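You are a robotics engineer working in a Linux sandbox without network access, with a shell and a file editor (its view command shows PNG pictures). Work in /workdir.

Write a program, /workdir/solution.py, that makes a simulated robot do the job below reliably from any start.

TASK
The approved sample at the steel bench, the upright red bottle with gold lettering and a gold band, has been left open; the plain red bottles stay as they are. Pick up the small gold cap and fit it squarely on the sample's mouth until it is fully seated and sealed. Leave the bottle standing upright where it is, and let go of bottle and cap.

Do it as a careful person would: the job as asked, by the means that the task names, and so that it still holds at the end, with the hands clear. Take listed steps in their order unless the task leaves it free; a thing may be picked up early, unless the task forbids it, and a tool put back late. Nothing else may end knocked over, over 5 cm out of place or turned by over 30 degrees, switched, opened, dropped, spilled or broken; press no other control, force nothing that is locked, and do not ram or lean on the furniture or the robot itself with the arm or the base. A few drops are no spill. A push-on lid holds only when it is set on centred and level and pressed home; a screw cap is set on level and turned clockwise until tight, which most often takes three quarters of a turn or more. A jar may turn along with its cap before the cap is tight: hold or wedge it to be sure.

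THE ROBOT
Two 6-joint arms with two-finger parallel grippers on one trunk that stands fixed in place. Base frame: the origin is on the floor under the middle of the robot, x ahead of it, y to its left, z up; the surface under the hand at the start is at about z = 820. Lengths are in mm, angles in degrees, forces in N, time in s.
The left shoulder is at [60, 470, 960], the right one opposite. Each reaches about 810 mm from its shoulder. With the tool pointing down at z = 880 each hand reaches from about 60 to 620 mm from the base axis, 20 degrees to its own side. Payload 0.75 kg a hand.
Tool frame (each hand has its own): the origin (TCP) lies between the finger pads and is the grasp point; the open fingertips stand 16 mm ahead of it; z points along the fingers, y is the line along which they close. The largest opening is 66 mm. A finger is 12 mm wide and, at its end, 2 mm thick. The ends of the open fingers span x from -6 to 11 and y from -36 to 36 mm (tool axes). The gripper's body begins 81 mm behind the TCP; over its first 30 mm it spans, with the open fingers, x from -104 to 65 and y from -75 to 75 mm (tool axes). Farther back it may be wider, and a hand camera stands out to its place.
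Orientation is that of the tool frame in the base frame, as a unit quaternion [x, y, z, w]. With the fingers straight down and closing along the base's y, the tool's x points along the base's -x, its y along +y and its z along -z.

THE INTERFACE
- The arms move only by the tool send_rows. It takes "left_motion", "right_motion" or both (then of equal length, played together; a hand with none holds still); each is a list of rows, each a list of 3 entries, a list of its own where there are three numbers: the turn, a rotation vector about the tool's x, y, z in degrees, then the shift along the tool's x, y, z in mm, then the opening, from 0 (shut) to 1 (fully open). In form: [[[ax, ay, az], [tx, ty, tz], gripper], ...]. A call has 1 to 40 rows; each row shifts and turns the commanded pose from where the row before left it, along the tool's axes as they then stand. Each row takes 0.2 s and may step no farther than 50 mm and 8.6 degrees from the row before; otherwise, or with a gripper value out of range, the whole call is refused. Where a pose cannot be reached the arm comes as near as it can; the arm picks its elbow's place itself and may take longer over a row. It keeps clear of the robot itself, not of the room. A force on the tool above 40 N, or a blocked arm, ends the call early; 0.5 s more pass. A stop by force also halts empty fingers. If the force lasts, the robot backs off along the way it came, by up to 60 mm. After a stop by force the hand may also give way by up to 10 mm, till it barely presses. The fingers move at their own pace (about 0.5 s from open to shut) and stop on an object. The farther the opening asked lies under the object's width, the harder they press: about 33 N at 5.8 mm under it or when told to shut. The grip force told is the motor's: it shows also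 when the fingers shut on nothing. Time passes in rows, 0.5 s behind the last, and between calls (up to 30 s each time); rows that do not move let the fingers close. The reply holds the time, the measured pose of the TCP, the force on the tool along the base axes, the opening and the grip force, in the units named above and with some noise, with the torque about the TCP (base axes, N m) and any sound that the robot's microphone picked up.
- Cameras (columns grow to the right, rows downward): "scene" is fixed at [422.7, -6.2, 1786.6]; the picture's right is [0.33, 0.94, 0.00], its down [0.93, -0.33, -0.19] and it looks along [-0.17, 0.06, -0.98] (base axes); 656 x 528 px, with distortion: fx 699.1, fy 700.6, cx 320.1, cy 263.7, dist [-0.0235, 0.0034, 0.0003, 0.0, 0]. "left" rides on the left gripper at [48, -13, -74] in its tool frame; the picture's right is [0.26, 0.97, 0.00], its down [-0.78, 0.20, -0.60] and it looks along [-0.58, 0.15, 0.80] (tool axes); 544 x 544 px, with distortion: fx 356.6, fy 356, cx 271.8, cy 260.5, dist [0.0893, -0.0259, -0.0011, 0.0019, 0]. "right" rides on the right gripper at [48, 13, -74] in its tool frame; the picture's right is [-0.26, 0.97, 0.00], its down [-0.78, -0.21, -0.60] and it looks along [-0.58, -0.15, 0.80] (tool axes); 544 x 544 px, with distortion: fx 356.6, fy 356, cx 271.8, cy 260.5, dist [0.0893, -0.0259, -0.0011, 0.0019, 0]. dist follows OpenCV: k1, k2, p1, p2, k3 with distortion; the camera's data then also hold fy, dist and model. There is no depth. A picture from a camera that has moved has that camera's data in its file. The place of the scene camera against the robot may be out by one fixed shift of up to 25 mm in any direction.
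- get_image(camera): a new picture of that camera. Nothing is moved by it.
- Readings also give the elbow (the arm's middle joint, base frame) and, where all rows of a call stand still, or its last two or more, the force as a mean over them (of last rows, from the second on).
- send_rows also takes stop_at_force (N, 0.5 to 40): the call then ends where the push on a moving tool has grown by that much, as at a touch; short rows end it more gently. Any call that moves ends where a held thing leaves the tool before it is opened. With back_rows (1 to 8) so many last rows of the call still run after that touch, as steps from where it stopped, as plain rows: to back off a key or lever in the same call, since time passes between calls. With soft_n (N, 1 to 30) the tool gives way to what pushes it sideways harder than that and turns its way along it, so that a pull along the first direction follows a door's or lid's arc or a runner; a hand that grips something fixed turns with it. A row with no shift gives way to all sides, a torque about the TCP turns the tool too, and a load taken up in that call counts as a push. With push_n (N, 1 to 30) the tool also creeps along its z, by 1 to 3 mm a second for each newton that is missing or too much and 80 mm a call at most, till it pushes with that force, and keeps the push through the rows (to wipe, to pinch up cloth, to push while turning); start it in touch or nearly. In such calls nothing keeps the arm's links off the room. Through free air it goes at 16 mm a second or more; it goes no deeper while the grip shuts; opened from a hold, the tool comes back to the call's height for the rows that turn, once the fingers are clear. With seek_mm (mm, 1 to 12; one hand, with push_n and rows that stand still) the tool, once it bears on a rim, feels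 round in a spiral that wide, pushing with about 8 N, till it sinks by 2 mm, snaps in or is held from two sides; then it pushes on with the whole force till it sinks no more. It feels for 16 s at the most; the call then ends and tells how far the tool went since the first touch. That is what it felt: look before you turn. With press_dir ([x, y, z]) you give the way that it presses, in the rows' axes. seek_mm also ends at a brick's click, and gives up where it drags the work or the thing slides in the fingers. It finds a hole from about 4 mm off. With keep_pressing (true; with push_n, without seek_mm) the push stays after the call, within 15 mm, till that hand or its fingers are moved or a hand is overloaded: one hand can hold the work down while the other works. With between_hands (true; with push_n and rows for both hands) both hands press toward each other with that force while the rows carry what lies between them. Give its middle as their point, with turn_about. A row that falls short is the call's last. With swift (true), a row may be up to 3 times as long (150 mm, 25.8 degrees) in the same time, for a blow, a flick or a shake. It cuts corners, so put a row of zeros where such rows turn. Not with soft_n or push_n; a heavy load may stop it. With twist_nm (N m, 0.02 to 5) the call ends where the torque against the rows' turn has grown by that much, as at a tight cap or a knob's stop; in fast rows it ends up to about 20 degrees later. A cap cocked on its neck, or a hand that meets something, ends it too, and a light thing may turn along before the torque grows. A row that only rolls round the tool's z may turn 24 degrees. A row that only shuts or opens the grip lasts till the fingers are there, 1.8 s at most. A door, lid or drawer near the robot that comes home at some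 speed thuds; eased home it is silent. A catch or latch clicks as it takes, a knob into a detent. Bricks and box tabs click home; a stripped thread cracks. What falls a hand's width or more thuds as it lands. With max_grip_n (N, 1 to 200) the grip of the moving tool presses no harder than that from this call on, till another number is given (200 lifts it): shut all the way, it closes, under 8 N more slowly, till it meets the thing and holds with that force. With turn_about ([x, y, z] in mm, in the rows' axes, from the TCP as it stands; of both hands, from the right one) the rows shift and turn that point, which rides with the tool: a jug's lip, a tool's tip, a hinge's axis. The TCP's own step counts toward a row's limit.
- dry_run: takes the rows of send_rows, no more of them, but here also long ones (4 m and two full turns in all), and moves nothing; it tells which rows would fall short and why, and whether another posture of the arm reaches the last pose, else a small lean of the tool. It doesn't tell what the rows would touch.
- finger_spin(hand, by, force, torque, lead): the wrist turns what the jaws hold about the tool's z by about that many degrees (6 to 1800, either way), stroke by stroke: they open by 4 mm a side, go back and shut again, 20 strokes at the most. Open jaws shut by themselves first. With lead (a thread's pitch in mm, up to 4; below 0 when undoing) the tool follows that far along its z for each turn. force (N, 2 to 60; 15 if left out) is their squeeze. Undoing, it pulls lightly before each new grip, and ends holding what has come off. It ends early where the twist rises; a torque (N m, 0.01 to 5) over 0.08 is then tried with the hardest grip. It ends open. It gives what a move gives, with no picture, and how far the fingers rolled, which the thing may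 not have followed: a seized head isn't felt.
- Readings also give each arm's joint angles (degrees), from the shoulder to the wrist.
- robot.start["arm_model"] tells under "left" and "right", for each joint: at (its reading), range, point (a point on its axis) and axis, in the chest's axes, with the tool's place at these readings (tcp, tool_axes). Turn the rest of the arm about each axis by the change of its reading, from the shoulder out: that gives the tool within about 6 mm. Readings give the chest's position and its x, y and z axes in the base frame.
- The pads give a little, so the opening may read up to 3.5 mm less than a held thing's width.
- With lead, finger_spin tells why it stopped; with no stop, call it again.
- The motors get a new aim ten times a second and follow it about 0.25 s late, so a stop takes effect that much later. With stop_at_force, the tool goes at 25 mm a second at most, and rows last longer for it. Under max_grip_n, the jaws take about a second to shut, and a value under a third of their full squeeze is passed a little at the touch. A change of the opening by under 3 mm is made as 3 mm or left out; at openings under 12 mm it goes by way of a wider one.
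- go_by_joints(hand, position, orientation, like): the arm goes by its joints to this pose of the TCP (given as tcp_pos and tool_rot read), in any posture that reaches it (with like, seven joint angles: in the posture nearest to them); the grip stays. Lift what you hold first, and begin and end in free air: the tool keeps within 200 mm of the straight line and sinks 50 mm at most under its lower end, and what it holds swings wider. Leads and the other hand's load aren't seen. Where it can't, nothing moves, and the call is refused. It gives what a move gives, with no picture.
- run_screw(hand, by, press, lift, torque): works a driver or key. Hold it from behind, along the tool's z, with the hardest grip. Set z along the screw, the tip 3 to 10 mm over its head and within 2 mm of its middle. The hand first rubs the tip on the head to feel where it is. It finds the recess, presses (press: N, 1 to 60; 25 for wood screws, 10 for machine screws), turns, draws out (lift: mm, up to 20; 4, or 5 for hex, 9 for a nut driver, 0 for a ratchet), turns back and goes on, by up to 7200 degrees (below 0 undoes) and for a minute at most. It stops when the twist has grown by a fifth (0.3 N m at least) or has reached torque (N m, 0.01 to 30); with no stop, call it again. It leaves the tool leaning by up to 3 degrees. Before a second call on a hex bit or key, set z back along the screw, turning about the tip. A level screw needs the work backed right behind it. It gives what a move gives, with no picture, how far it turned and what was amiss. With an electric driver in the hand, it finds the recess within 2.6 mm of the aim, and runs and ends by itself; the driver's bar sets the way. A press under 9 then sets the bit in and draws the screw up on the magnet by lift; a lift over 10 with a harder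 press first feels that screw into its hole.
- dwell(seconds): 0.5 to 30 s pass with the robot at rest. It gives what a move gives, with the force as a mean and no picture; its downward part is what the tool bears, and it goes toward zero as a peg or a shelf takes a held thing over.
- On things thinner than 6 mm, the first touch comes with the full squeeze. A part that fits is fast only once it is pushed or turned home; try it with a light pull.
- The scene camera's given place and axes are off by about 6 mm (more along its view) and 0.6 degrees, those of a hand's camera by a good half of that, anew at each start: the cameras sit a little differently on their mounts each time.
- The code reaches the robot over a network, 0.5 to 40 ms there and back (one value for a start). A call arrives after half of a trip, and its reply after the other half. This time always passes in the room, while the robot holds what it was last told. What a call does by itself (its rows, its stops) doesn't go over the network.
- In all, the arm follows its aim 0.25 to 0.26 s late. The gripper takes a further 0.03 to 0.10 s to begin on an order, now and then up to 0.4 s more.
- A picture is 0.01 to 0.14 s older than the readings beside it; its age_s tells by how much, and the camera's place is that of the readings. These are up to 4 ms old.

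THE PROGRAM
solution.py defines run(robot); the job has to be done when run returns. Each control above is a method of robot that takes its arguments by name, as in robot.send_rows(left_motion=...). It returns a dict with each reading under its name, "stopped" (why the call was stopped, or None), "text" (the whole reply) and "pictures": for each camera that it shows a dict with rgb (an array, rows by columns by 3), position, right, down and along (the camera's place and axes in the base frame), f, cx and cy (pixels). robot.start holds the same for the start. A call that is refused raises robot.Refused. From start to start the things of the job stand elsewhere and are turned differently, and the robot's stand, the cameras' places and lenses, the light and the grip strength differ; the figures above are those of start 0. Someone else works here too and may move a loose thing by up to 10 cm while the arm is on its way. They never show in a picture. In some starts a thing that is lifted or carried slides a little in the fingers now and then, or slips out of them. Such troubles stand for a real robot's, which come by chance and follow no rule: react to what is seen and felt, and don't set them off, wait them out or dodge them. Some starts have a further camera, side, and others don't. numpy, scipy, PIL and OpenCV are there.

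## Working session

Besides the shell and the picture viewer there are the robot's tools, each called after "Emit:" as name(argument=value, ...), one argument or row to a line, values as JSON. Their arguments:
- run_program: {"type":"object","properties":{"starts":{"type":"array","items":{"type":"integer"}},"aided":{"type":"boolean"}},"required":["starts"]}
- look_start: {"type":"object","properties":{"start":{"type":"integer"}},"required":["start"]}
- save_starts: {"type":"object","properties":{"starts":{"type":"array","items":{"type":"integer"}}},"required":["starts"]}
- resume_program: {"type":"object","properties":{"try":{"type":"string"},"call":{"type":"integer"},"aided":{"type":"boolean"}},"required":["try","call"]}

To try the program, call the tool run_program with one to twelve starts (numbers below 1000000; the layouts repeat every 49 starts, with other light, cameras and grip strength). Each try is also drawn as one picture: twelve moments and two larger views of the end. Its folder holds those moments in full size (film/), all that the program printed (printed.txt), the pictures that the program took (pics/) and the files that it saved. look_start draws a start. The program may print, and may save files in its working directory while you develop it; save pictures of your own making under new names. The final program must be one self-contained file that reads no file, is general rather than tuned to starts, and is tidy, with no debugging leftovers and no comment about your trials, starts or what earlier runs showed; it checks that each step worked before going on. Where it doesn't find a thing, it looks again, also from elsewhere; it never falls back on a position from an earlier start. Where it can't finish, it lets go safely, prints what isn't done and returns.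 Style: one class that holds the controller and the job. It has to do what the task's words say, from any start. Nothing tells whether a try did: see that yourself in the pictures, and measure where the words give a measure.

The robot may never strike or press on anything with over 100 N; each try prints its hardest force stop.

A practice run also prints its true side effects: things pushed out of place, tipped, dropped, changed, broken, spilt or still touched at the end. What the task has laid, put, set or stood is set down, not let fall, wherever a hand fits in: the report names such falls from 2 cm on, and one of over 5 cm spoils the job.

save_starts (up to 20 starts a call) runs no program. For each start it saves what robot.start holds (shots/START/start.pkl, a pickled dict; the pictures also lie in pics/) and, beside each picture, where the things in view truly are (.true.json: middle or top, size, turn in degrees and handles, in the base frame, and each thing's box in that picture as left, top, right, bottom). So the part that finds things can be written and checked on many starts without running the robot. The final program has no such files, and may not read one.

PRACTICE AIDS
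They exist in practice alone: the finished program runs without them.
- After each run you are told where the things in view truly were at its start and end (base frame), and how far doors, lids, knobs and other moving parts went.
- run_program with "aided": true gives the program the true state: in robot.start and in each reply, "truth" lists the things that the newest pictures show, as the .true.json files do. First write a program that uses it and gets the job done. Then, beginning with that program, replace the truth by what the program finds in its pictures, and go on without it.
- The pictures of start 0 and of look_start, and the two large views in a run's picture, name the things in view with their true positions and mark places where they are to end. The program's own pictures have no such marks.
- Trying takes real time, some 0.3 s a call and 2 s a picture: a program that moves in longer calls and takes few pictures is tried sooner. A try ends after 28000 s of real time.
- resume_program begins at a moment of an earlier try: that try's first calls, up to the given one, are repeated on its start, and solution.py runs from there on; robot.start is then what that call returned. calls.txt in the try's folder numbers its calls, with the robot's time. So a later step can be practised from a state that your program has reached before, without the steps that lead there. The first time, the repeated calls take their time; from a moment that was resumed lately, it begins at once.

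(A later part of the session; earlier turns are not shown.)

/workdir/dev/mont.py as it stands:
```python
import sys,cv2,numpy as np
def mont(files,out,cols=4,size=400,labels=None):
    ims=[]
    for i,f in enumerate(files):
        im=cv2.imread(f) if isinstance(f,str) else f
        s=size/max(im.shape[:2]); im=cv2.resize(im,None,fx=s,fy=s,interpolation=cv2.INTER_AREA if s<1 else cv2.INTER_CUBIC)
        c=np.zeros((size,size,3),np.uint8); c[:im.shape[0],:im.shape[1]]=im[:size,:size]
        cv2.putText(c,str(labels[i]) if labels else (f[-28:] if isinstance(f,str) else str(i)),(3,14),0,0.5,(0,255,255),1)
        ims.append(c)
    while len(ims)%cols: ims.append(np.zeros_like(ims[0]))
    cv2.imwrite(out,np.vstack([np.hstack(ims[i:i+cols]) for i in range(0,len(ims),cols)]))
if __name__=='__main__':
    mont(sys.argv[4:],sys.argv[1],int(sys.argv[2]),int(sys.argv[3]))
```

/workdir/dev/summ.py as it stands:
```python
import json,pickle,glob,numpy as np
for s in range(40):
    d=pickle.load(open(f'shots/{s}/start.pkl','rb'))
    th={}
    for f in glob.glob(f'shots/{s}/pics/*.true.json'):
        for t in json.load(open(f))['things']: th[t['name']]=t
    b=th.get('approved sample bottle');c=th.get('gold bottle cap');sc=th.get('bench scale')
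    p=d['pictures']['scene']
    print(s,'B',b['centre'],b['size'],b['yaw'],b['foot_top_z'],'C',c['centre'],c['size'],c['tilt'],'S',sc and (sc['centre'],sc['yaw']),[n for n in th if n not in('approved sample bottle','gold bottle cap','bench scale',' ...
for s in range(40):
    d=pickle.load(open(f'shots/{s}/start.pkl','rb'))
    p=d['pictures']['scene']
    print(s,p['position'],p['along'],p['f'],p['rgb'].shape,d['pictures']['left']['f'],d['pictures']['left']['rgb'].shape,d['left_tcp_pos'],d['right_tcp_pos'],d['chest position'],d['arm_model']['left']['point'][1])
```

View /workdir/dev/m1.png

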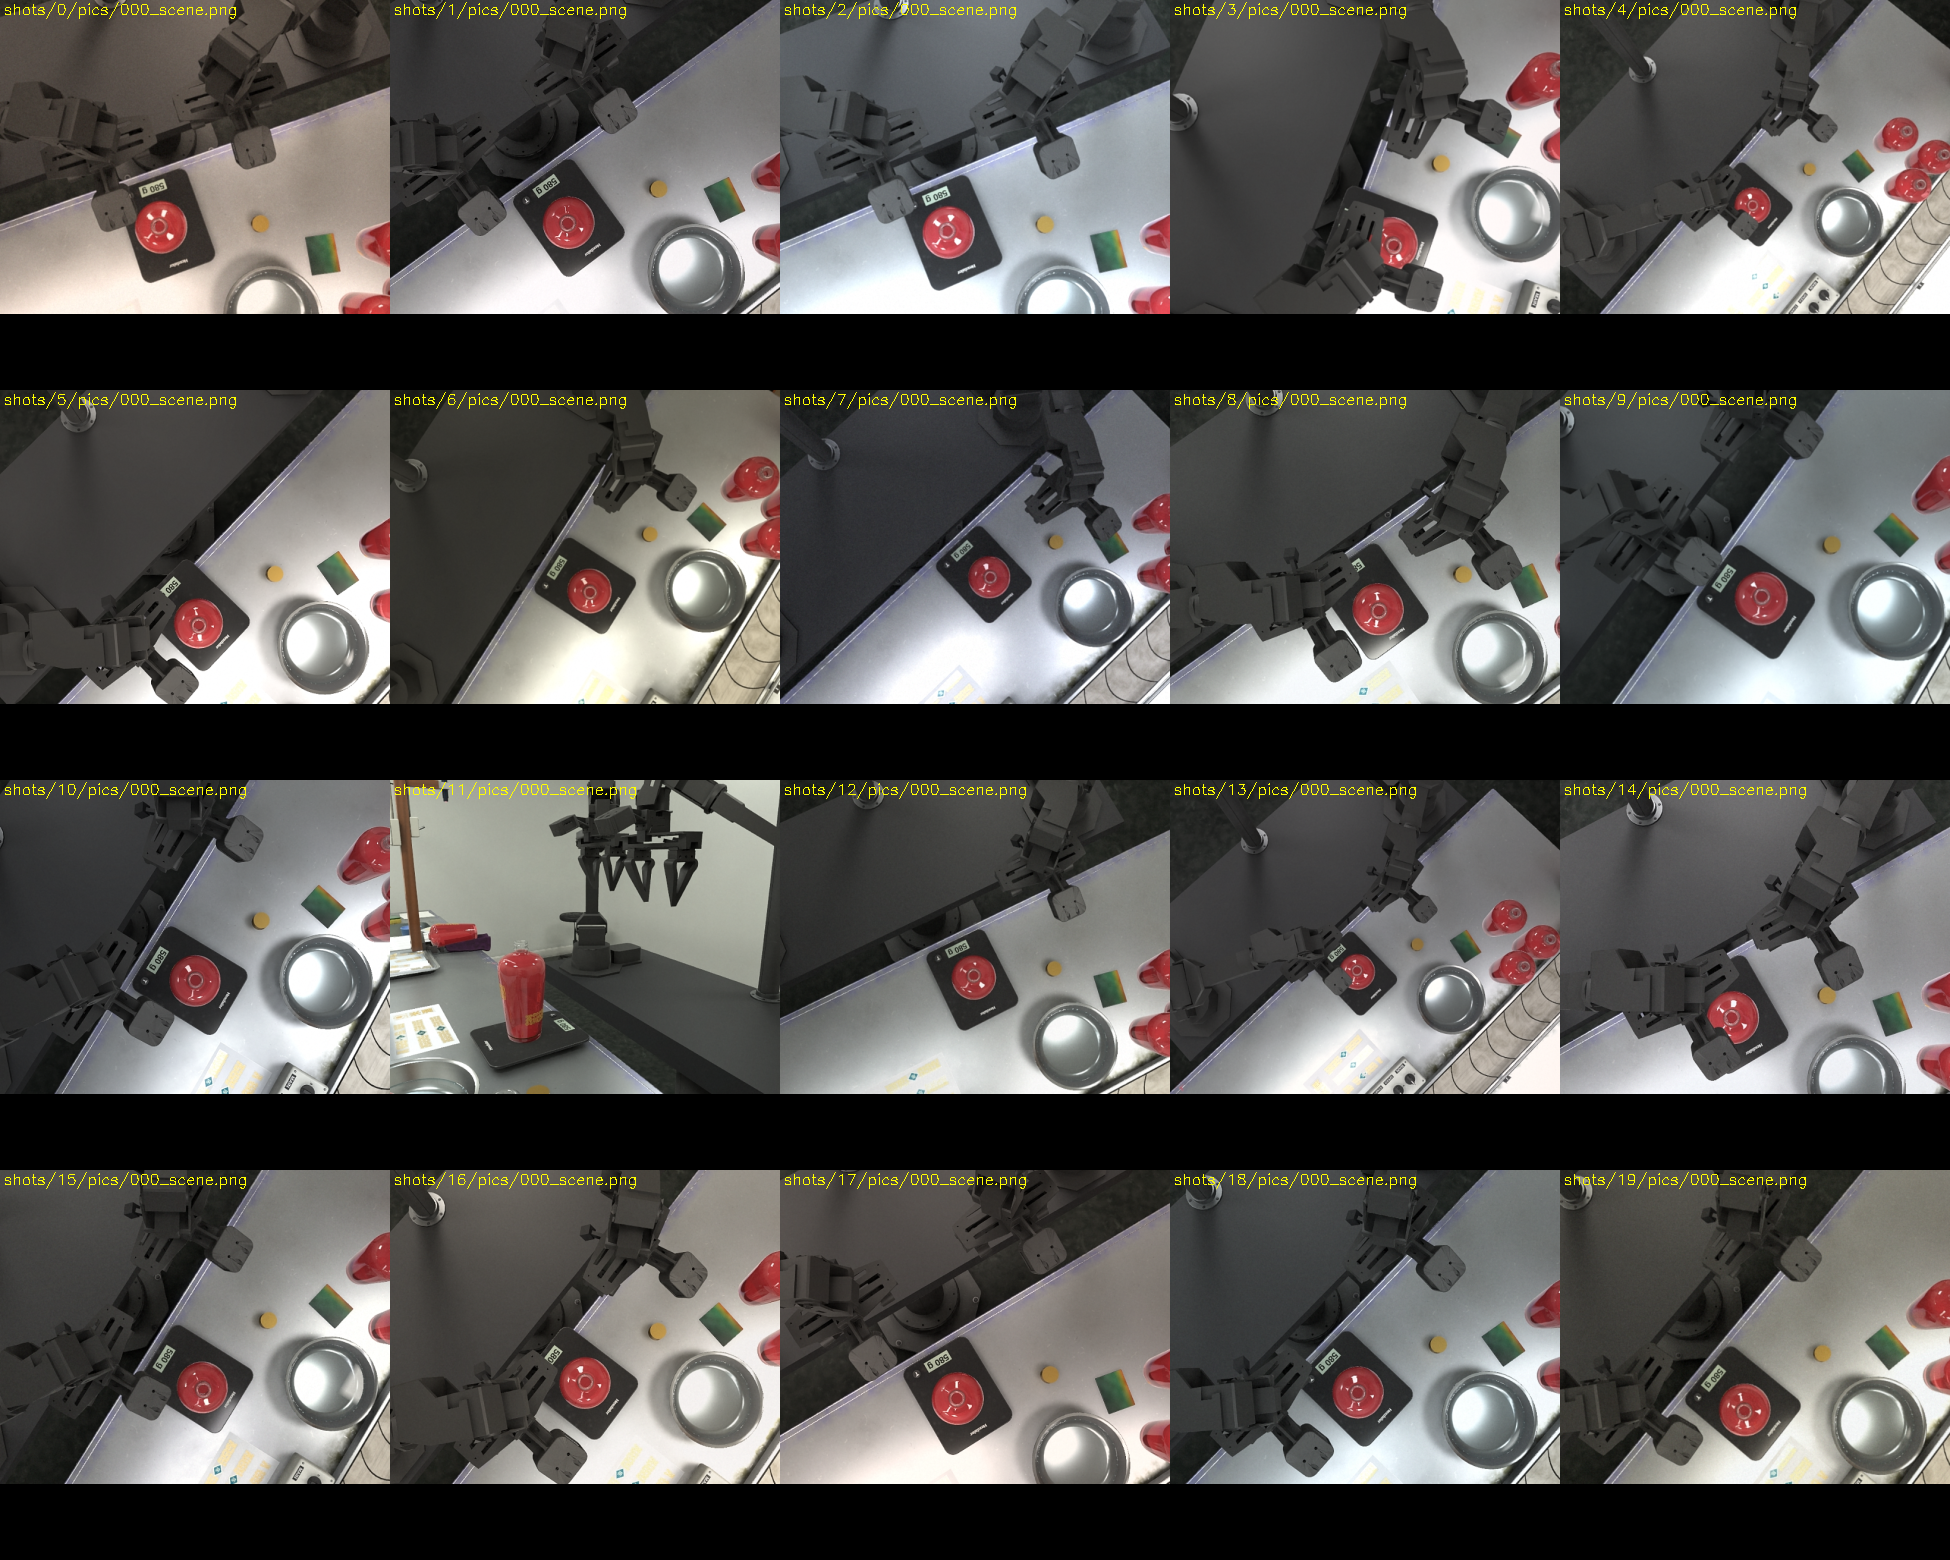

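```bash
cd /workdir && sed -i "s/'C',c\['centre'\],c\['size'\],c\['tilt'\]/'C',c and (c['centre'],c['size'],c['tilt'])/" dev/summ.py && python3 dev/summ.py | tail -59 | cut -c1-230; cat shots/6/pics/000_right.true.json; echo;  cat shots/7/pics/000_left.true.json
```

```text
21 B [390.0, -134.0, 942.0] [97.0, 97.0, 208.0] -90.0 [838.0, 1046.0] C None S ([380.0, -134.0, 829.0], -90.0) ['water spray trigger', 'plain red bottle', 'gold band decal']
22 B [390.0, -21.0, 942.0] [97.0, 97.0, 208.0] -90.0 [838.0, 1046.0] C ([450.0, 179.0, 833.0], [37.0, 37.0, 27.0], 0) S ([380.0, -21.0, 829.0], -90.0) ['plain red bottle', 'green rubber squeegee']
23 B [354.0, -100.0, 942.0] [97.0, 97.0, 208.0] -90.0 [838.0, 1046.0] C ([414.0, 100.0, 833.0], [37.0, 37.0, 27.0], 0) S ([344.0, -100.0, 829.0], -90.0) ['plain red bottle', 'green rubber squeegee', 'gold band decal']
24 B [390.0, -73.0, 942.0] [97.0, 97.0, 208.0] -90.0 [838.0, 1046.0] C ([450.0, 127.0, 833.0], [37.0, 37.0, 27.0], 0) S ([380.0, -73.0, 829.0], -90.0) []
25 B [390.0, -27.0, 942.0] [97.0, 97.0, 208.0] -90.0 [838.0, 1046.0] C ([450.0, 173.0, 833.0], [37.0, 37.0, 27.0], 0) S ([380.0, -27.0, 829.0], -90.0) []
26 B [340.0, -14.0, 942.0] [97.0, 97.0, 208.0] -90.0 [838.0, 1046.0] C ([400.0, 186.0, 833.0], [37.0, 37.0, 27.0], 0) S ([330.0, -14.0, 829.0], -90.0) ['plain red bottle', 'green rubber squeegee', 'steel water bowl', 'gold band de
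27 B [390.0, -41.0, 942.0] [97.0, 97.0, 208.0] -90.0 [838.0, 1046.0] C ([450.0, 159.0, 833.0], [37.0, 37.0, 27.0], 0) S ([380.0, -41.0, 829.0], -90.0) ['gold band decal']
28 B [440.0, 44.0, 942.0] [97.0, 97.0, 208.0] -90.0 [838.0, 1046.0] C ([500.0, 244.0, 833.0], [37.0, 37.0, 27.0], 0) S ([430.0, 44.0, 829.0], -90.0) []
29 B [440.0, -5.0, 942.0] [97.0, 97.0, 208.0] -90.0 [838.0, 1046.0] C ([500.0, 195.0, 833.0], [37.0, 37.0, 27.0], 0) S ([430.0, -5.0, 829.0], -90.0) []
30 B [440.0, 92.0, 942.0] [97.0, 97.0, 208.0] -90.0 [838.0, 1046.0] C ([500.0, 292.0, 833.0], [37.0, 37.0, 27.0], 0) S ([430.0, 92.0, 829.0], -90.0) ['plain red bottle', 'green rubber squeegee']
31 B [344.0, -150.0, 942.0] [97.0, 97.0, 208.0] -90.0 [838.0, 1046.0] C ([404.0, 50.0, 833.0], [37.0, 37.0, 27.0], 0) S ([334.0, -150.0, 829.0], -90.0) ['plain red bottle', 'water spray trigger', 'gold band decal']
32 B [407.0, -150.0, 942.0] [97.0, 97.0, 208.0] -90.0 [838.0, 1046.0] C None S ([397.0, -150.0, 829.0], -90.0) ['plain red bottle']
33 B [340.0, -45.0, 942.0] [97.0, 97.0, 208.0] -90.0 [838.0, 1046.0] C ([400.0, 155.0, 833.0], [37.0, 37.0, 27.0], 0) S ([330.0, -45.0, 829.0], -90.0) ['gold band decal', 'plain red bottle', 'green rubber squeegee', 'steel water b
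34 B [390.0, -14.0, 942.0] [97.0, 97.0, 208.0] -90.0 [838.0, 1046.0] C ([450.0, 186.0, 833.0], [37.0, 37.0, 27.0], 0) S ([380.0, -14.0, 829.0], -90.0) []
35 B [440.0, -29.0, 942.0] [97.0, 97.0, 208.0] -90.0 [838.0, 1046.0] C ([500.0, 171.0, 833.0], [37.0, 37.0, 27.0], 0) S ([430.0, -29.0, 829.0], -90.0) []
36 B [390.0, 39.0, 942.0] [97.0, 97.0, 208.0] -90.0 [838.0, 1046.0] C ([450.0, 239.0, 833.0], [37.0, 37.0, 27.0], 0) S ([380.0, 39.0, 829.0], -90.0) ['square gold decal']
37 B [340.0, -160.0, 942.0] [97.0, 97.0, 208.0] -90.0 [838.0, 1046.0] C ([400.0, 40.0, 833.0], [37.0, 37.0, 27.0], 0) S ([330.0, -160.0, 829.0], -90.0) ['water spray trigger', 'plain red bottle', 'gold band decal', 'water spray', 
38 B [390.0, -64.0, 942.0] [97.0, 97.0, 208.0] -90.0 [838.0, 1046.0] C ([450.0, 136.0, 833.0], [37.0, 37.0, 27.0], 0) S ([380.0, -64.0, 829.0], -90.0) ['gold band decal']
39 B [440.0, -46.0, 942.0] [97.0, 97.0, 208.0] -90.0 [838.0, 1046.0] C ([500.0, 154.0, 833.0], [37.0, 37.0, 27.0], 0) S ([430.0, -46.0, 829.0], -90.0) ['plain red bottle']
0 [ 422.7   -6.2 1786.6] [-0.1747  0.0613 -0.9827] 699.1 (528, 656, 3) 356.6 (544, 544, 3) [268.2, 111.3, 1153.1] [277.0, -86.9, 1152.0] [0.0, -0.0, 960.0] [60.0, 470.0, 0.0]
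1 [ 435.3  -16.8 1798.6] [-0.1001  0.0744 -0.9922] 699.1 (528, 656, 3) 356.6 (544, 544, 3) [271.7, 103.0, 1153.6] [270.5, -105.6, 1152.7] [0.1, -0.0, 960.0] [60.0, 470.0, 0.0]
2 [ 449.5  -43.7 1776.7] [-0.2048  0.0898 -0.9747] 699.1 (528, 656, 3) 356.6 (544, 544, 3) [277.3, 86.3, 1152.4] [262.1, -125.4, 1152.8] [0.0, 0.0, 960.3] [60.0, 470.0, 0.0]
3 [ 264.6  -80.9 1787.4] [-0.044   0.1178 -0.9921] 699.1 (528, 656, 3) 356.6 (544, 544, 3) [276.2, 89.0, 1152.7] [262.9, -123.4, 1152.4] [-0.0, -0.0, 960.1] [60.0, 470.0, 0.0]
4 [ 350.5 -111.9 2132.2] [-0.0814  0.0933 -0.9923] 699.1 (528, 656, 3) 356.6 (544, 544, 3) [266.6, 116.6, 1153.1] [254.6, -139.1, 1153.3] [0.0, 0.2, 960.1] [60.0, 470.0, 0.0]
5 [ 304.1 -105.4 1841.8] [-0.0681  0.0701 -0.9952] 699.1 (528, 656, 3) 356.6 (544, 544, 3) [300.3, 469.8, 1156.8] [274.9, -223.3, 1153.6] [-0.1, -0.1, 959.9] [60.0, 470.0, 0.0]
6 [ 294.2   21.9 1923. ] [-0.0297  0.0474 -0.9984] 699.1 (528, 656, 3) 356.6 (544, 544, 3) [280.1, 217.4, 1153.7] [300.3, -470.5, 1157.6] [-0.0, 0.0, 960.0] [60.0, 470.0, 0.0]
7 [ 302.2   65.3 1960.4] [-0.0434  0.0407 -0.9982] 699.1 (528, 656, 3) 356.6 (544, 544, 3) [305.7, 286.1, 1153.6] [300.3, -470.0, 1157.9] [0.0, 0.1, 960.0] [60.0, 470.0, 0.0]
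8 [ 278.9  -46.5 1797.2] [-0.0667  0.0477 -0.9966] 699.1 (528, 656, 3) 356.6 (544, 544, 3) [274.9, 94.2, 1152.8] [255.4, -138.2, 1153.8] [0.0, -0.1, 959.9] [60.0, 470.0, 0.0]
9 [ 453.6 -142.5 1771.7] [-0.1122  0.1581 -0.981 ] 699.1 (528, 656, 3) 356.6 (544, 544, 3) [273.7, 96.8, 1152.5] [269.4, -107.9, 1153.7] [-0.0, 0.1, 959.9] [60.0, 470.0, 0.0]
10 [ 374.8  -58.  1797.7] [-0.064   0.1037 -0.9925] 699.1 (528, 656, 3) 356.6 (544, 544, 3) [255.2, 139.3, 1152.6] [270.9, -106.0, 1153.0] [-0.1, 0.0, 960.1] [60.0, 470.0, 0.0]
11 [ 694.4  537.8 1231.5] [-0.4956 -0.836  -0.2355] 620.3 (528, 656, 3) 356.6 (544, 544, 3) [280.2, 77.5, 1153.1] [257.3, -133.9, 1153.5] [-0.0, -0.1, 960.0] [60.0, 470.0, 0.0]
12 [ 460.1   16.6 1924.7] [-0.165   0.0817 -0.9829] 699.1 (528, 656, 3) 356.6 (544, 544, 3) [283.8, 212.3, 1154.0] [300.1, -470.3, 1157.4] [-0.0, 0.1, 960.1] [60.0, 470.0, 0.0]
13 [ 390.8 -103.8 2132.3] [-0.1163  0.1106 -0.987 ] 699.1 (528, 656, 3) 356.6 (544, 544, 3) [265.3, 118.3, 1153.6] [262.5, -124.1, 1152.4] [-0.0, -0.1, 960.1] [60.0, 470.0, 0.0]
14 [ 357.7  -24.1 1788.8] [-0.1675  0.0946 -0.9813] 699.1 (528, 656, 3) 356.6 (544, 544, 3) [268.6, 110.3, 1152.7] [280.0, -78.6, 1152.6] [-0.1, -0.0, 960.0] [60.0, 470.0, 0.0]
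15 [ 388.8   -5.6 1797.4] [-0.0261  0.0414 -0.9988] 699.1 (528, 656, 3) 356.6 (544, 544, 3) [262.4, 123.9, 1152.6] [277.0, -88.2, 1152.8] [0.0, 0.1, 959.8] [60.0, 470.0, 0.0]
16 [ 348.  -114.1 1789.2] [-0.1029  0.1332 -0.9857] 699.1 (528, 656, 3) 356.6 (544, 544, 3) [282.1, 73.4, 1152.4] [296.8, -194.4, 1176.1] [0.1, 0.1, 960.0] [60.0, 470.0, 0.0]
17 [ 459.4  -40.  1788.7] [-0.1365  0.0797 -0.9874] 699.1 (528, 656, 3) 356.6 (544, 544, 3) [258.9, 132.4, 1153.0] [259.1, -131.3, 1152.4] [-0.1, -0.0, 960.0] [60.0, 470.0, 0.0]
18 [ 384.6  -63.7 1795.8] [-0.0942  0.0967 -0.9908] 699.1 (528, 656, 3) 356.6 (544, 544, 3) [269.5, 109.5, 1153.7] [307.6, -176.6, 1153.4] [-0.0, -0.0, 960.1] [60.0, 470.0, 0.0]
19 [ 417.   -86.3 1789. ] [-0.0869  0.1052 -0.9906] 699.1 (528, 656, 3) 356.6 (544, 544, 3) [279.6, 80.4, 1152.2] [299.5, -190.0, 1153.4] [0.1, 0.1, 959.9] [60.0, 470.0, 0.0]
20 [ 571.7 -615.4 1222. ] [-0.3923  0.9073 -0.1513] 699.1 (528, 656, 3) 356.6 (544, 544, 3) [273.3, 99.4, 1152.5] [266.4, -114.3, 1152.9] [0.1, -0.0, 959.9] [60.0, 470.0, 0.0]
21 [ 403.8 -137.7 1816.8] [-0.127   0.1198 -0.9846] 699.1 (528, 656, 3) 356.6 (544, 544, 3) [300.0, 470.0, 1157.4] [278.9, -218.7, 1153.8] [0.1, -0.1, 960.0] [60.0, 470.0, 0.0]
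22 [ 354.7   42.9 1795.8] [-0.0835  0.0239 -0.9962] 699.1 (528, 656, 3) 356.6 (544, 544, 3) [304.2, 183.2, 1153.3] [281.5, -72.2, 1152.2] [0.1, 0.1, 960.0] [60.0, 470.0, 0.0]
23 [ 330.9  -31.3 2139.4] [-0.0438  0.0286 -0.9986] 699.1 (528, 656, 3) 356.6 (544, 544, 3) [267.6, 113.4, 1152.7] [263.7, -120.5, 1152.7] [0.1, -0.0, 960.2] [60.0, 470.0, 0.0]
24 [ 344.6 -117.  2137.7] [-0.044   0.1102 -0.9929] 699.1 (528, 656, 3) 356.6 (544, 544, 3) [277.0, 87.3, 1152.1] [267.0, -113.2, 1152.8] [-0.2, 0.1, 960.0] [60.0, 470.0, 0.0]
25 [ 670.8 -522.  1292.1] [-0.5257  0.8104 -0.2587] 699.1 (528, 656, 3) 356.6 (544, 544, 3) [265.0, 119.3, 1153.5] [276.5, -89.6, 1152.9] [0.1, 0.1, 960.1] [60.0, 470.0, 0.0]
26 [ 403.6   -4.8 1780.9] [-0.2078  0.0922 -0.9738] 699.1 (528, 656, 3) 356.6 (544, 544, 3) [300.0, 189.4, 1153.7] [281.8, -72.8, 1156.0] [-0.3, 0.2, 960.1] [60.0, 470.0, 0.0]
27 [ 364.5    3.8 1802.9] [-0.0784  0.0503 -0.9957] 699.1 (528, 656, 3) 356.6 (544, 544, 3) [255.0, 138.5, 1153.2] [264.7, -118.8, 1153.1] [0.0, 0.1, 959.8] [60.0, 470.0, 0.0]
28 [ 442.   -33.4 1948.2] [-0.0638  0.1063 -0.9923] 699.1 (528, 656, 3) 356.6 (544, 544, 3) [278.4, 219.4, 1153.3] [300.2, -470.1, 1157.9] [0.1, 0.0, 960.0] [60.0, 470.0, 0.0]
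29 [ 832.4  542.4 1248.6] [-0.6664 -0.6949 -0.2703] 589.3 (528, 656, 3) 356.6 (544, 544, 3) [299.0, 191.0, 1153.1] [273.1, -98.6, 1152.5] [-0.0, 0.1, 960.1] [60.0, 470.0, 0.0]
30 [ 371.2   71.9 2302.4] [-0.0142  0.0418 -0.999 ] 699.1 (528, 656, 3) 356.6 (544, 544, 3) [317.8, 322.5, 1153.7] [300.4, -469.4, 1157.7] [-0.1, 0.0, 960.1] [60.0, 470.0, 0.0]
31 [ 301.3 -120.2 1842.7] [-0.0674  0.0892 -0.9937] 699.1 (528, 656, 3) 356.6 (544, 544, 3) [300.0, 469.6, 1157.2] [291.8, -201.8, 1153.7] [-0.0, -0.0, 960.0] [60.0, 470.0, 0.0]
32 [ 462.8 -207.1 2165. ] [-0.118   0.137  -0.9835] 699.1 (528, 656, 3) 356.6 (544, 544, 3) [299.9, 470.4, 1157.2] [280.0, -217.6, 1182.8] [-0.1, 0.0, 960.1] [60.0, 470.0, 0.0]
33 [ 355.9  -20.9 1791.5] [-0.1313  0.0766 -0.9884] 699.1 (528, 656, 3) 356.6 (544, 544, 3) [265.1, 119.2, 1152.7] [270.1, -106.4, 1153.0] [0.1, 0.1, 960.0] [60.0, 470.0, 0.0]
34 [ 399.8  -29.8 1790.5] [-0.1056  0.0926 -0.9901] 699.1 (528, 656, 3) 356.6 (544, 544, 3) [258.0, 134.2, 1153.3] [279.4, -81.2, 1152.3] [-0.0, 0.0, 960.0] [60.0, 470.0, 0.0]
35 [ 460.7  -80.7 1779.6] [-0.1196  0.1316 -0.9841] 699.1 (528, 656, 3) 356.6 (544, 544, 3) [267.8, 114.0, 1152.6] [278.1, -83.1, 1152.9] [0.0, -0.0, 959.8] [60.0, 470.0, 0.0]
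36 [ 332.8   -4.2 1945.2] [-0.036   0.0935 -0.995 ] 699.1 (528, 656, 3) 356.6 (544, 544, 3) [283.9, 213.1, 1154.4] [299.6, -470.7, 1157.2] [-0.1, -0.2, 960.0] [60.0, 470.0, 0.0]
37 [ 312.8 -155.8 1835.3] [-0.0914  0.1585 -0.9831] 699.1 (528, 656, 3) 356.6 (544, 544, 3) [300.0, 469.6, 1157.6] [284.3, -211.4, 1153.2] [0.2, 0.1, 959.9] [60.0, 470.0, 0.0]
38 [ 344.5   -8.7 1798.8] [-0.0505  0.0487 -0.9975] 699.1 (528, 656, 3) 356.6 (544, 544, 3) [260.0, 129.0, 1153.8] [262.9, -123.0, 1153.9] [-0.3, 0.2, 959.8] [60.0, 470.0, 0.0]
39 [ 941.   287.5 1359.5] [-0.8235 -0.3698 -0.4302] 604.1 (528, 656, 3) 356.6 (544, 544, 3) [305.7, 180.3, 1153.2] [266.9, -114.5, 1153.4] [0.0, -0.1, 960.0] [60.0, 470.0, 0.0]
{"time_s": 0.0, "things": [{"name": "approved sample bottle", "centre": [340.0, 4.0, 942.0], "size": [97.0, 97.0, 208.0], "yaw": -90.0, "tilt": 0, "foot_top_z": [838.0, 1046.0]}, {"name": "gold bottle cap", "centre": [400.0, 204.0, 833.0], "size": [37.0, 37.0, 27.0], "yaw": -90.0, "tilt": 0, "foot_top_z": [820.0, 847.0]}, {"name": "bench scale", "centre": [330.0, 4.0, 829.0], "size": [170.0, 220.0, 18.0], "yaw": -90.0, "tilt": 0, "foot_top_z": [820.0, 838.0]}, {"name": "plain red bottle", "centre": [525.0, 424.0, 924.0], "size": [97.0, 97.0, 208.0], "yaw": -10.0, "tilt": 0, "foot_top_z": [820.0, 1028.0]}, {"name": "bench scale tare button", "centre": [244.0, -51.0, 839.0], "handles": [[244.0, -51.0, 840.0]], "moves": "slides", "axis": [0.0, 0.0, -1.0], "now": -0.0, "shut_open": [0.0, 2.0]}, {"name": "gold name decal", "centre": [526.0, -372.0, 820.0], "corners": [[576.0, -387.0, 820.0], [574.0, -351.0, 820.0], [476.0, -357.0, 820.0], [478.0, -393.0, 820.0]], "top_z": 820.0, "own_corners": [[476.0, -357.0, 820.0], [478.0, -393.0, 820.0], [576.0, -387.0, 820.0], [574.0, -351.0,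 820.0]], "lies_open": 1.0, "box": [359, 193, 393, 257]}, {"name": "green rubber squeegee", "centre": [510.0, 314.0, 822.0], "size": [65.0, 85.0, 4.0], "yaw": -102.0, "tilt": 0, "foot_top_z": [820.0, 824.0]}, {"name": "square gold decal", "centre": [441.0, -724.0, 829.0], "corners": [[461.0, -713.0, 831.0], [431.0, -704.0, 833.0], [421.0, -734.0, 827.0], [452.0, -743.0, 826.0]], "top_z": 833.0, "own_corners": [[431.0, -704.0, 833.0], [421.0, -734.0, 827.0], [452.0, -743.0, 826.0], [461.0, -713.0, 831.0]], "lies_open": 1.0, "box": [84, 210, 113, 233]}, {"name": "gold band decal", "centre": [483.0, -255.0, 820.0], "corners": [[499.0, -330.0, 820.0], [493.0, -180.0, 820.0], [467.0, -180.0, 820.0], [473.0, -330.0, 820.0]], "top_z": 820.0, "own_corners": [[467.0, -180.0, 820.0], [473.0, -330.0, 820.0], [499.0, -330.0, 820.0], [493.0, -180.0, 820.0]], "lies_open": 1.0}, {"name": "steel water bowl", "centre": [585.0, 154.0, 850.0], "size": [206.0, 201.0, 61.0], "yaw": -90.0, "tilt": 0, "foot_top_z": [820.0, 881.0]}, {"name": "film with spare decals", "centre": [528.0, -285.0, 820.0], "corners": [[595.0, -405.0, 820.0], [596.0, -165.0, 820.0], [461.0, -165.0, 820.0], [460.0, -405.0, 820.0]], "top_z": 820.0, "own_corners": [[461.0, -165.0, 820.0], [460.0, -405.0, 820.0], [595.0, -405.0, 820.0], [596.0, -165.0, 820.0]], "lies_open": 1.0, "box": [348, 145, 562, 271]}]}
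{"time_s": 0.0, "things": [{"name": "approved sample bottle", "centre": [340.0, 96.0, 942.0], "size": [97.0, 97.0, 208.0], "yaw": -90.0, "tilt": 0, "foot_top_z": [838.0, 1046.0], "box": [-21, -7, 114, 174]}, {"name": "gold bottle cap", "centre": [400.0, 296.0, 833.0], "size": [37.0, 37.0, 27.0], "yaw": -90.0, "tilt": 0, "foot_top_z": [820.0, 847.0], "box": [251, 151, 285, 192]}, {"name": "bench scale", "centre": [330.0, 96.0, 829.0], "size": [170.0, 220.0, 18.0], "yaw": -90.0, "tilt": 0, "foot_top_z": [820.0, 838.0], "box": [-21, -33, 177, 177]}, {"name": "plain red bottle", "centre": [525.0, 516.0, 924.0], "size": [97.0, 97.0, 208.0], "yaw": -10.0, "tilt": 0, "foot_top_z": [820.0, 1028.0], "box": [375, 275, 497, 413]}, {"name": "bench scale tare button", "centre": [244.0, 41.0, 839.0], "handles": [[244.0, 41.0, 840.0]], "moves": "slides", "axis": [0.0, 0.0, -1.0], "now": -0.0, "shut_open": [0.0, 2.0]}, {"name": "green rubber squeegee", "centre": [510.0, 406.0, 822.0], "size": [65.0, 85.0, 4.0], "yaw": -102.0, "tilt": 0, "foot_top_z": [820.0, 824.0], "box": [294, 230, 366, 293]}, {"name": "square gold decal", "centre": [441.0, -674.0, 829.0], "corners": [[461.0, -663.0, 831.0], [431.0, -654.0, 833.0], [421.0, -684.0, 827.0], [452.0, -693.0, 826.0]], "top_z": 833.0, "own_corners": [[431.0, -654.0, 833.0], [421.0, -684.0, 827.0], [452.0, -693.0, 826.0], [461.0, -663.0, 831.0]], "lies_open": 1.0}, {"name": "square gold decal", "centre": [436.0, -693.0, 827.0], "corners": [[457.0, -685.0, 828.0], [427.0, -672.0, 829.0], [414.0, -701.0, 826.0], [444.0, -714.0, 825.0]], "top_z": 829.0, "own_corners": [[427.0, -672.0, 829.0], [414.0, -701.0, 826.0], [444.0, -714.0, 825.0], [457.0, -685.0, 828.0]], "lies_open": 1.0}, {"name": "steel water bowl", "centre": [585.0, 246.0, 850.0],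 "size": [206.0, 201.0, 61.0], "yaw": -90.0, "tilt": 0, "foot_top_z": [820.0, 881.0], "box": [114, 233, 277, 363]}, {"name": "gold name decal", "centre": [526.0, -322.0, 820.0], "corners": [[576.0, -337.0, 820.0], [574.0, -301.0, 820.0], [476.0, -307.0, 820.0], [478.0, -343.0, 820.0]], "top_z": 820.0, "own_corners": [[476.0, -307.0, 820.0], [478.0, -343.0, 820.0], [576.0, -337.0, 820.0], [574.0, -301.0, 820.0]], "lies_open": 1.0}, {"name": "plain red bottle", "centre": [640.0, 426.0, 924.0], "size": [97.0, 97.0, 208.0], "yaw": -90.0, "tilt": 0, "foot_top_z": [820.0, 1028.0], "box": [284, 316, 367, 480]}, {"name": "clear film sheet", "centre": [514.0, -677.0, 830.0], "corners": [[601.0, -736.0, 825.0], [612.0, -614.0, 841.0], [422.0, -610.0, 842.0], [422.0, -747.0, 825.0]], "top_z": 842.0, "own_corners": [[422.0, -610.0, 842.0], [422.0, -747.0, 825.0], [601.0, -736.0, 825.0], [612.0, -614.0, 841.0]], "lies_open": 1.0}]}
```

View /workdir/dev/m2.png

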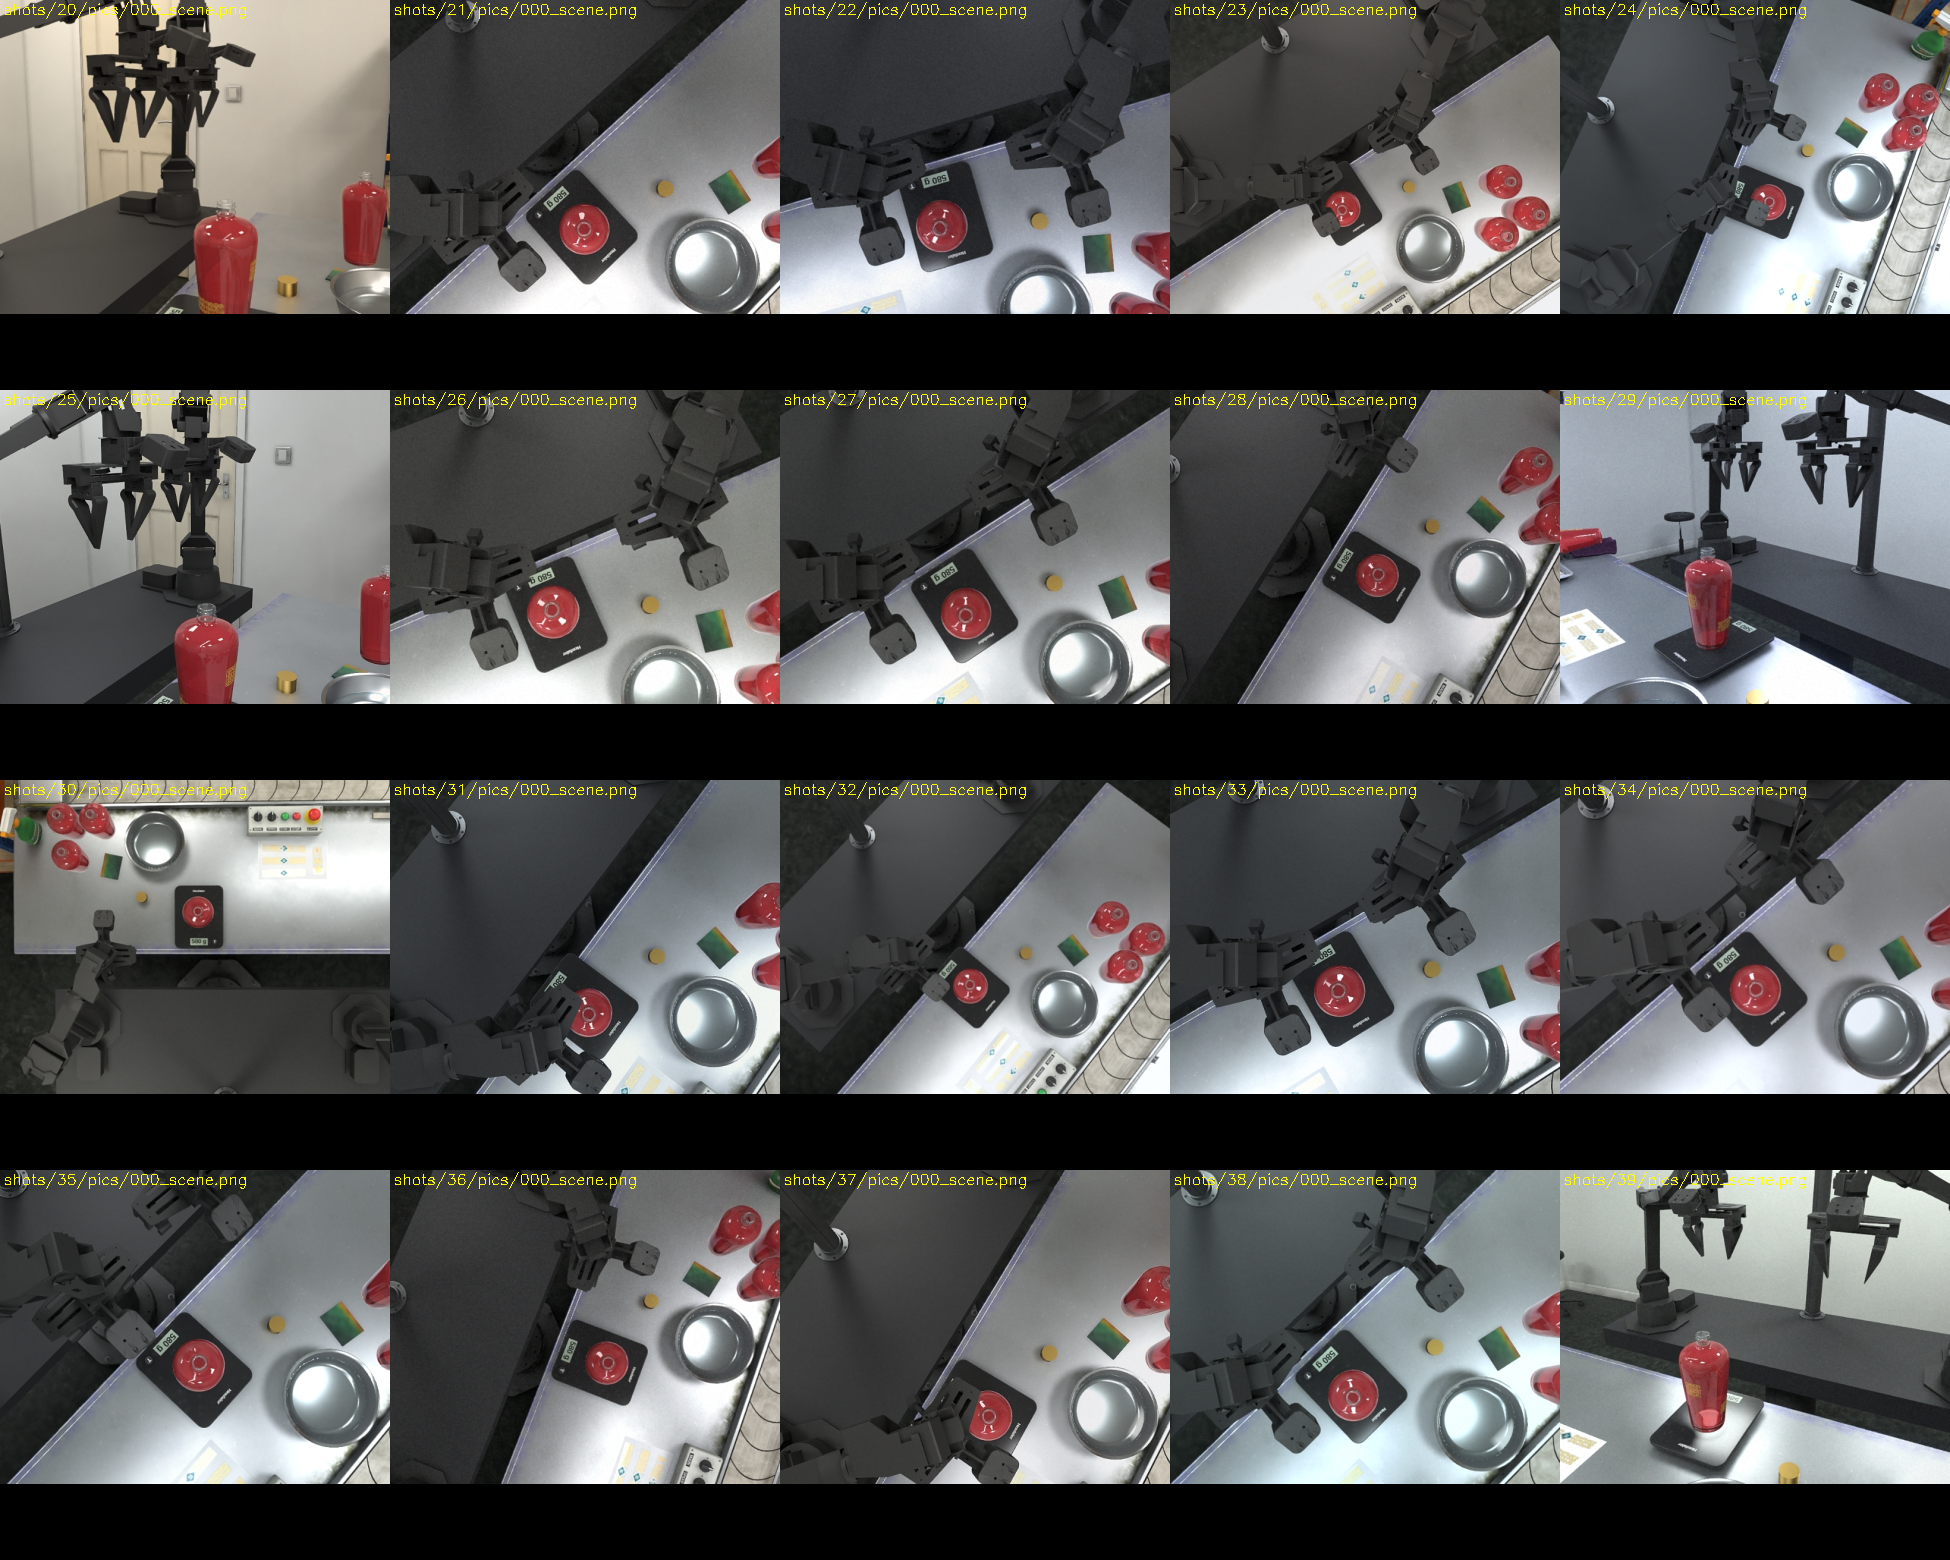

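```bash
cd /workdir && cat > dev/z.py <<'E'
import cv2,numpy as np,sys
sys.path.insert(0,'dev')
from mont import mont
a=cv2.imread('shots/20/pics/000_scene.png');b=cv2.imread('shots/25/pics/000_scene.png');c=cv2.imread('shots/11/pics/000_scene.png')
mont([a[320:420,330:430],b[345:445,300:400],c[240:460,110:330],a[0:280,120:400],b[0:290,80:370],cv2.imread('shots/0/pics/000_right.png')[220:320,300:400]],'dev/z.png',3,600)
mont([f'shots/{s}/pics/000_side.png' for s in (11,20,25,29,39)],'dev/z2.png',3,600)
E
python3 dev/z.py; for s in 11 20 25 29 39; do cat shots/$s/pics/000_side.json; echo; done
```

```text
{"position": [506.0, 182.7, 1731.1], "right": [-0.8629, 0.5053, 0.0], "down": [0.464, 0.7923, -0.3962], "along": [-0.2002, -0.3419, -0.9182], "f": 590.5, "cx": 335.3, "cy": 223.2, "fy": 591.5, "dist": [0.021, -0.0203, -0.0006, -0.0015, 0], "model": "radial", "age_s": 0.084}
{"position": [546.2, -25.9, 1753.7], "right": [0.237, 0.9715, 0.0], "down": [0.8994, -0.2194, -0.3781], "along": [-0.3673, 0.0896, -0.9258], "f": 590.5, "cx": 335.3, "cy": 223.2, "fy": 591.5, "dist": [0.021, -0.0203, -0.0006, -0.0015, 0], "model": "radial", "age_s": 0.097}
{"position": [422.6, 177.3, 1778.1], "right": [-0.854, 0.5202, 0.0], "down": [0.5003, 0.8214, -0.2737], "along": [-0.1424, -0.2338, -0.9618], "f": 590.5, "cx": 335.3, "cy": 223.2, "fy": 591.5, "dist": [0.021, -0.0203, -0.0006, -0.0015, 0], "model": "radial", "age_s": 0.056}
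{"position": [516.4, -4.6, 1788.5], "right": [0.4229, 0.9062, 0.0], "down": [0.8788, -0.4101, -0.2439], "along": [-0.221, 0.1031, -0.9698], "f": 590.5, "cx": 335.3, "cy": 223.2, "fy": 591.5, "dist": [0.021, -0.0203, -0.0006, -0.0015, 0], "model": "radial", "age_s": 0.037}
{"position": [107.7, 85.7, 1754.6], "right": [-0.2642, -0.9645, 0.0], "down": [-0.8809, 0.2413, -0.4072], "along": [0.3927, -0.1076, -0.9133], "f": 590.5, "cx": 335.3, "cy": 223.2, "fy": 591.5, "dist": [0.021, -0.0203, -0.0006, -0.0015, 0], "model": "radial", "age_s": 0.119}
```

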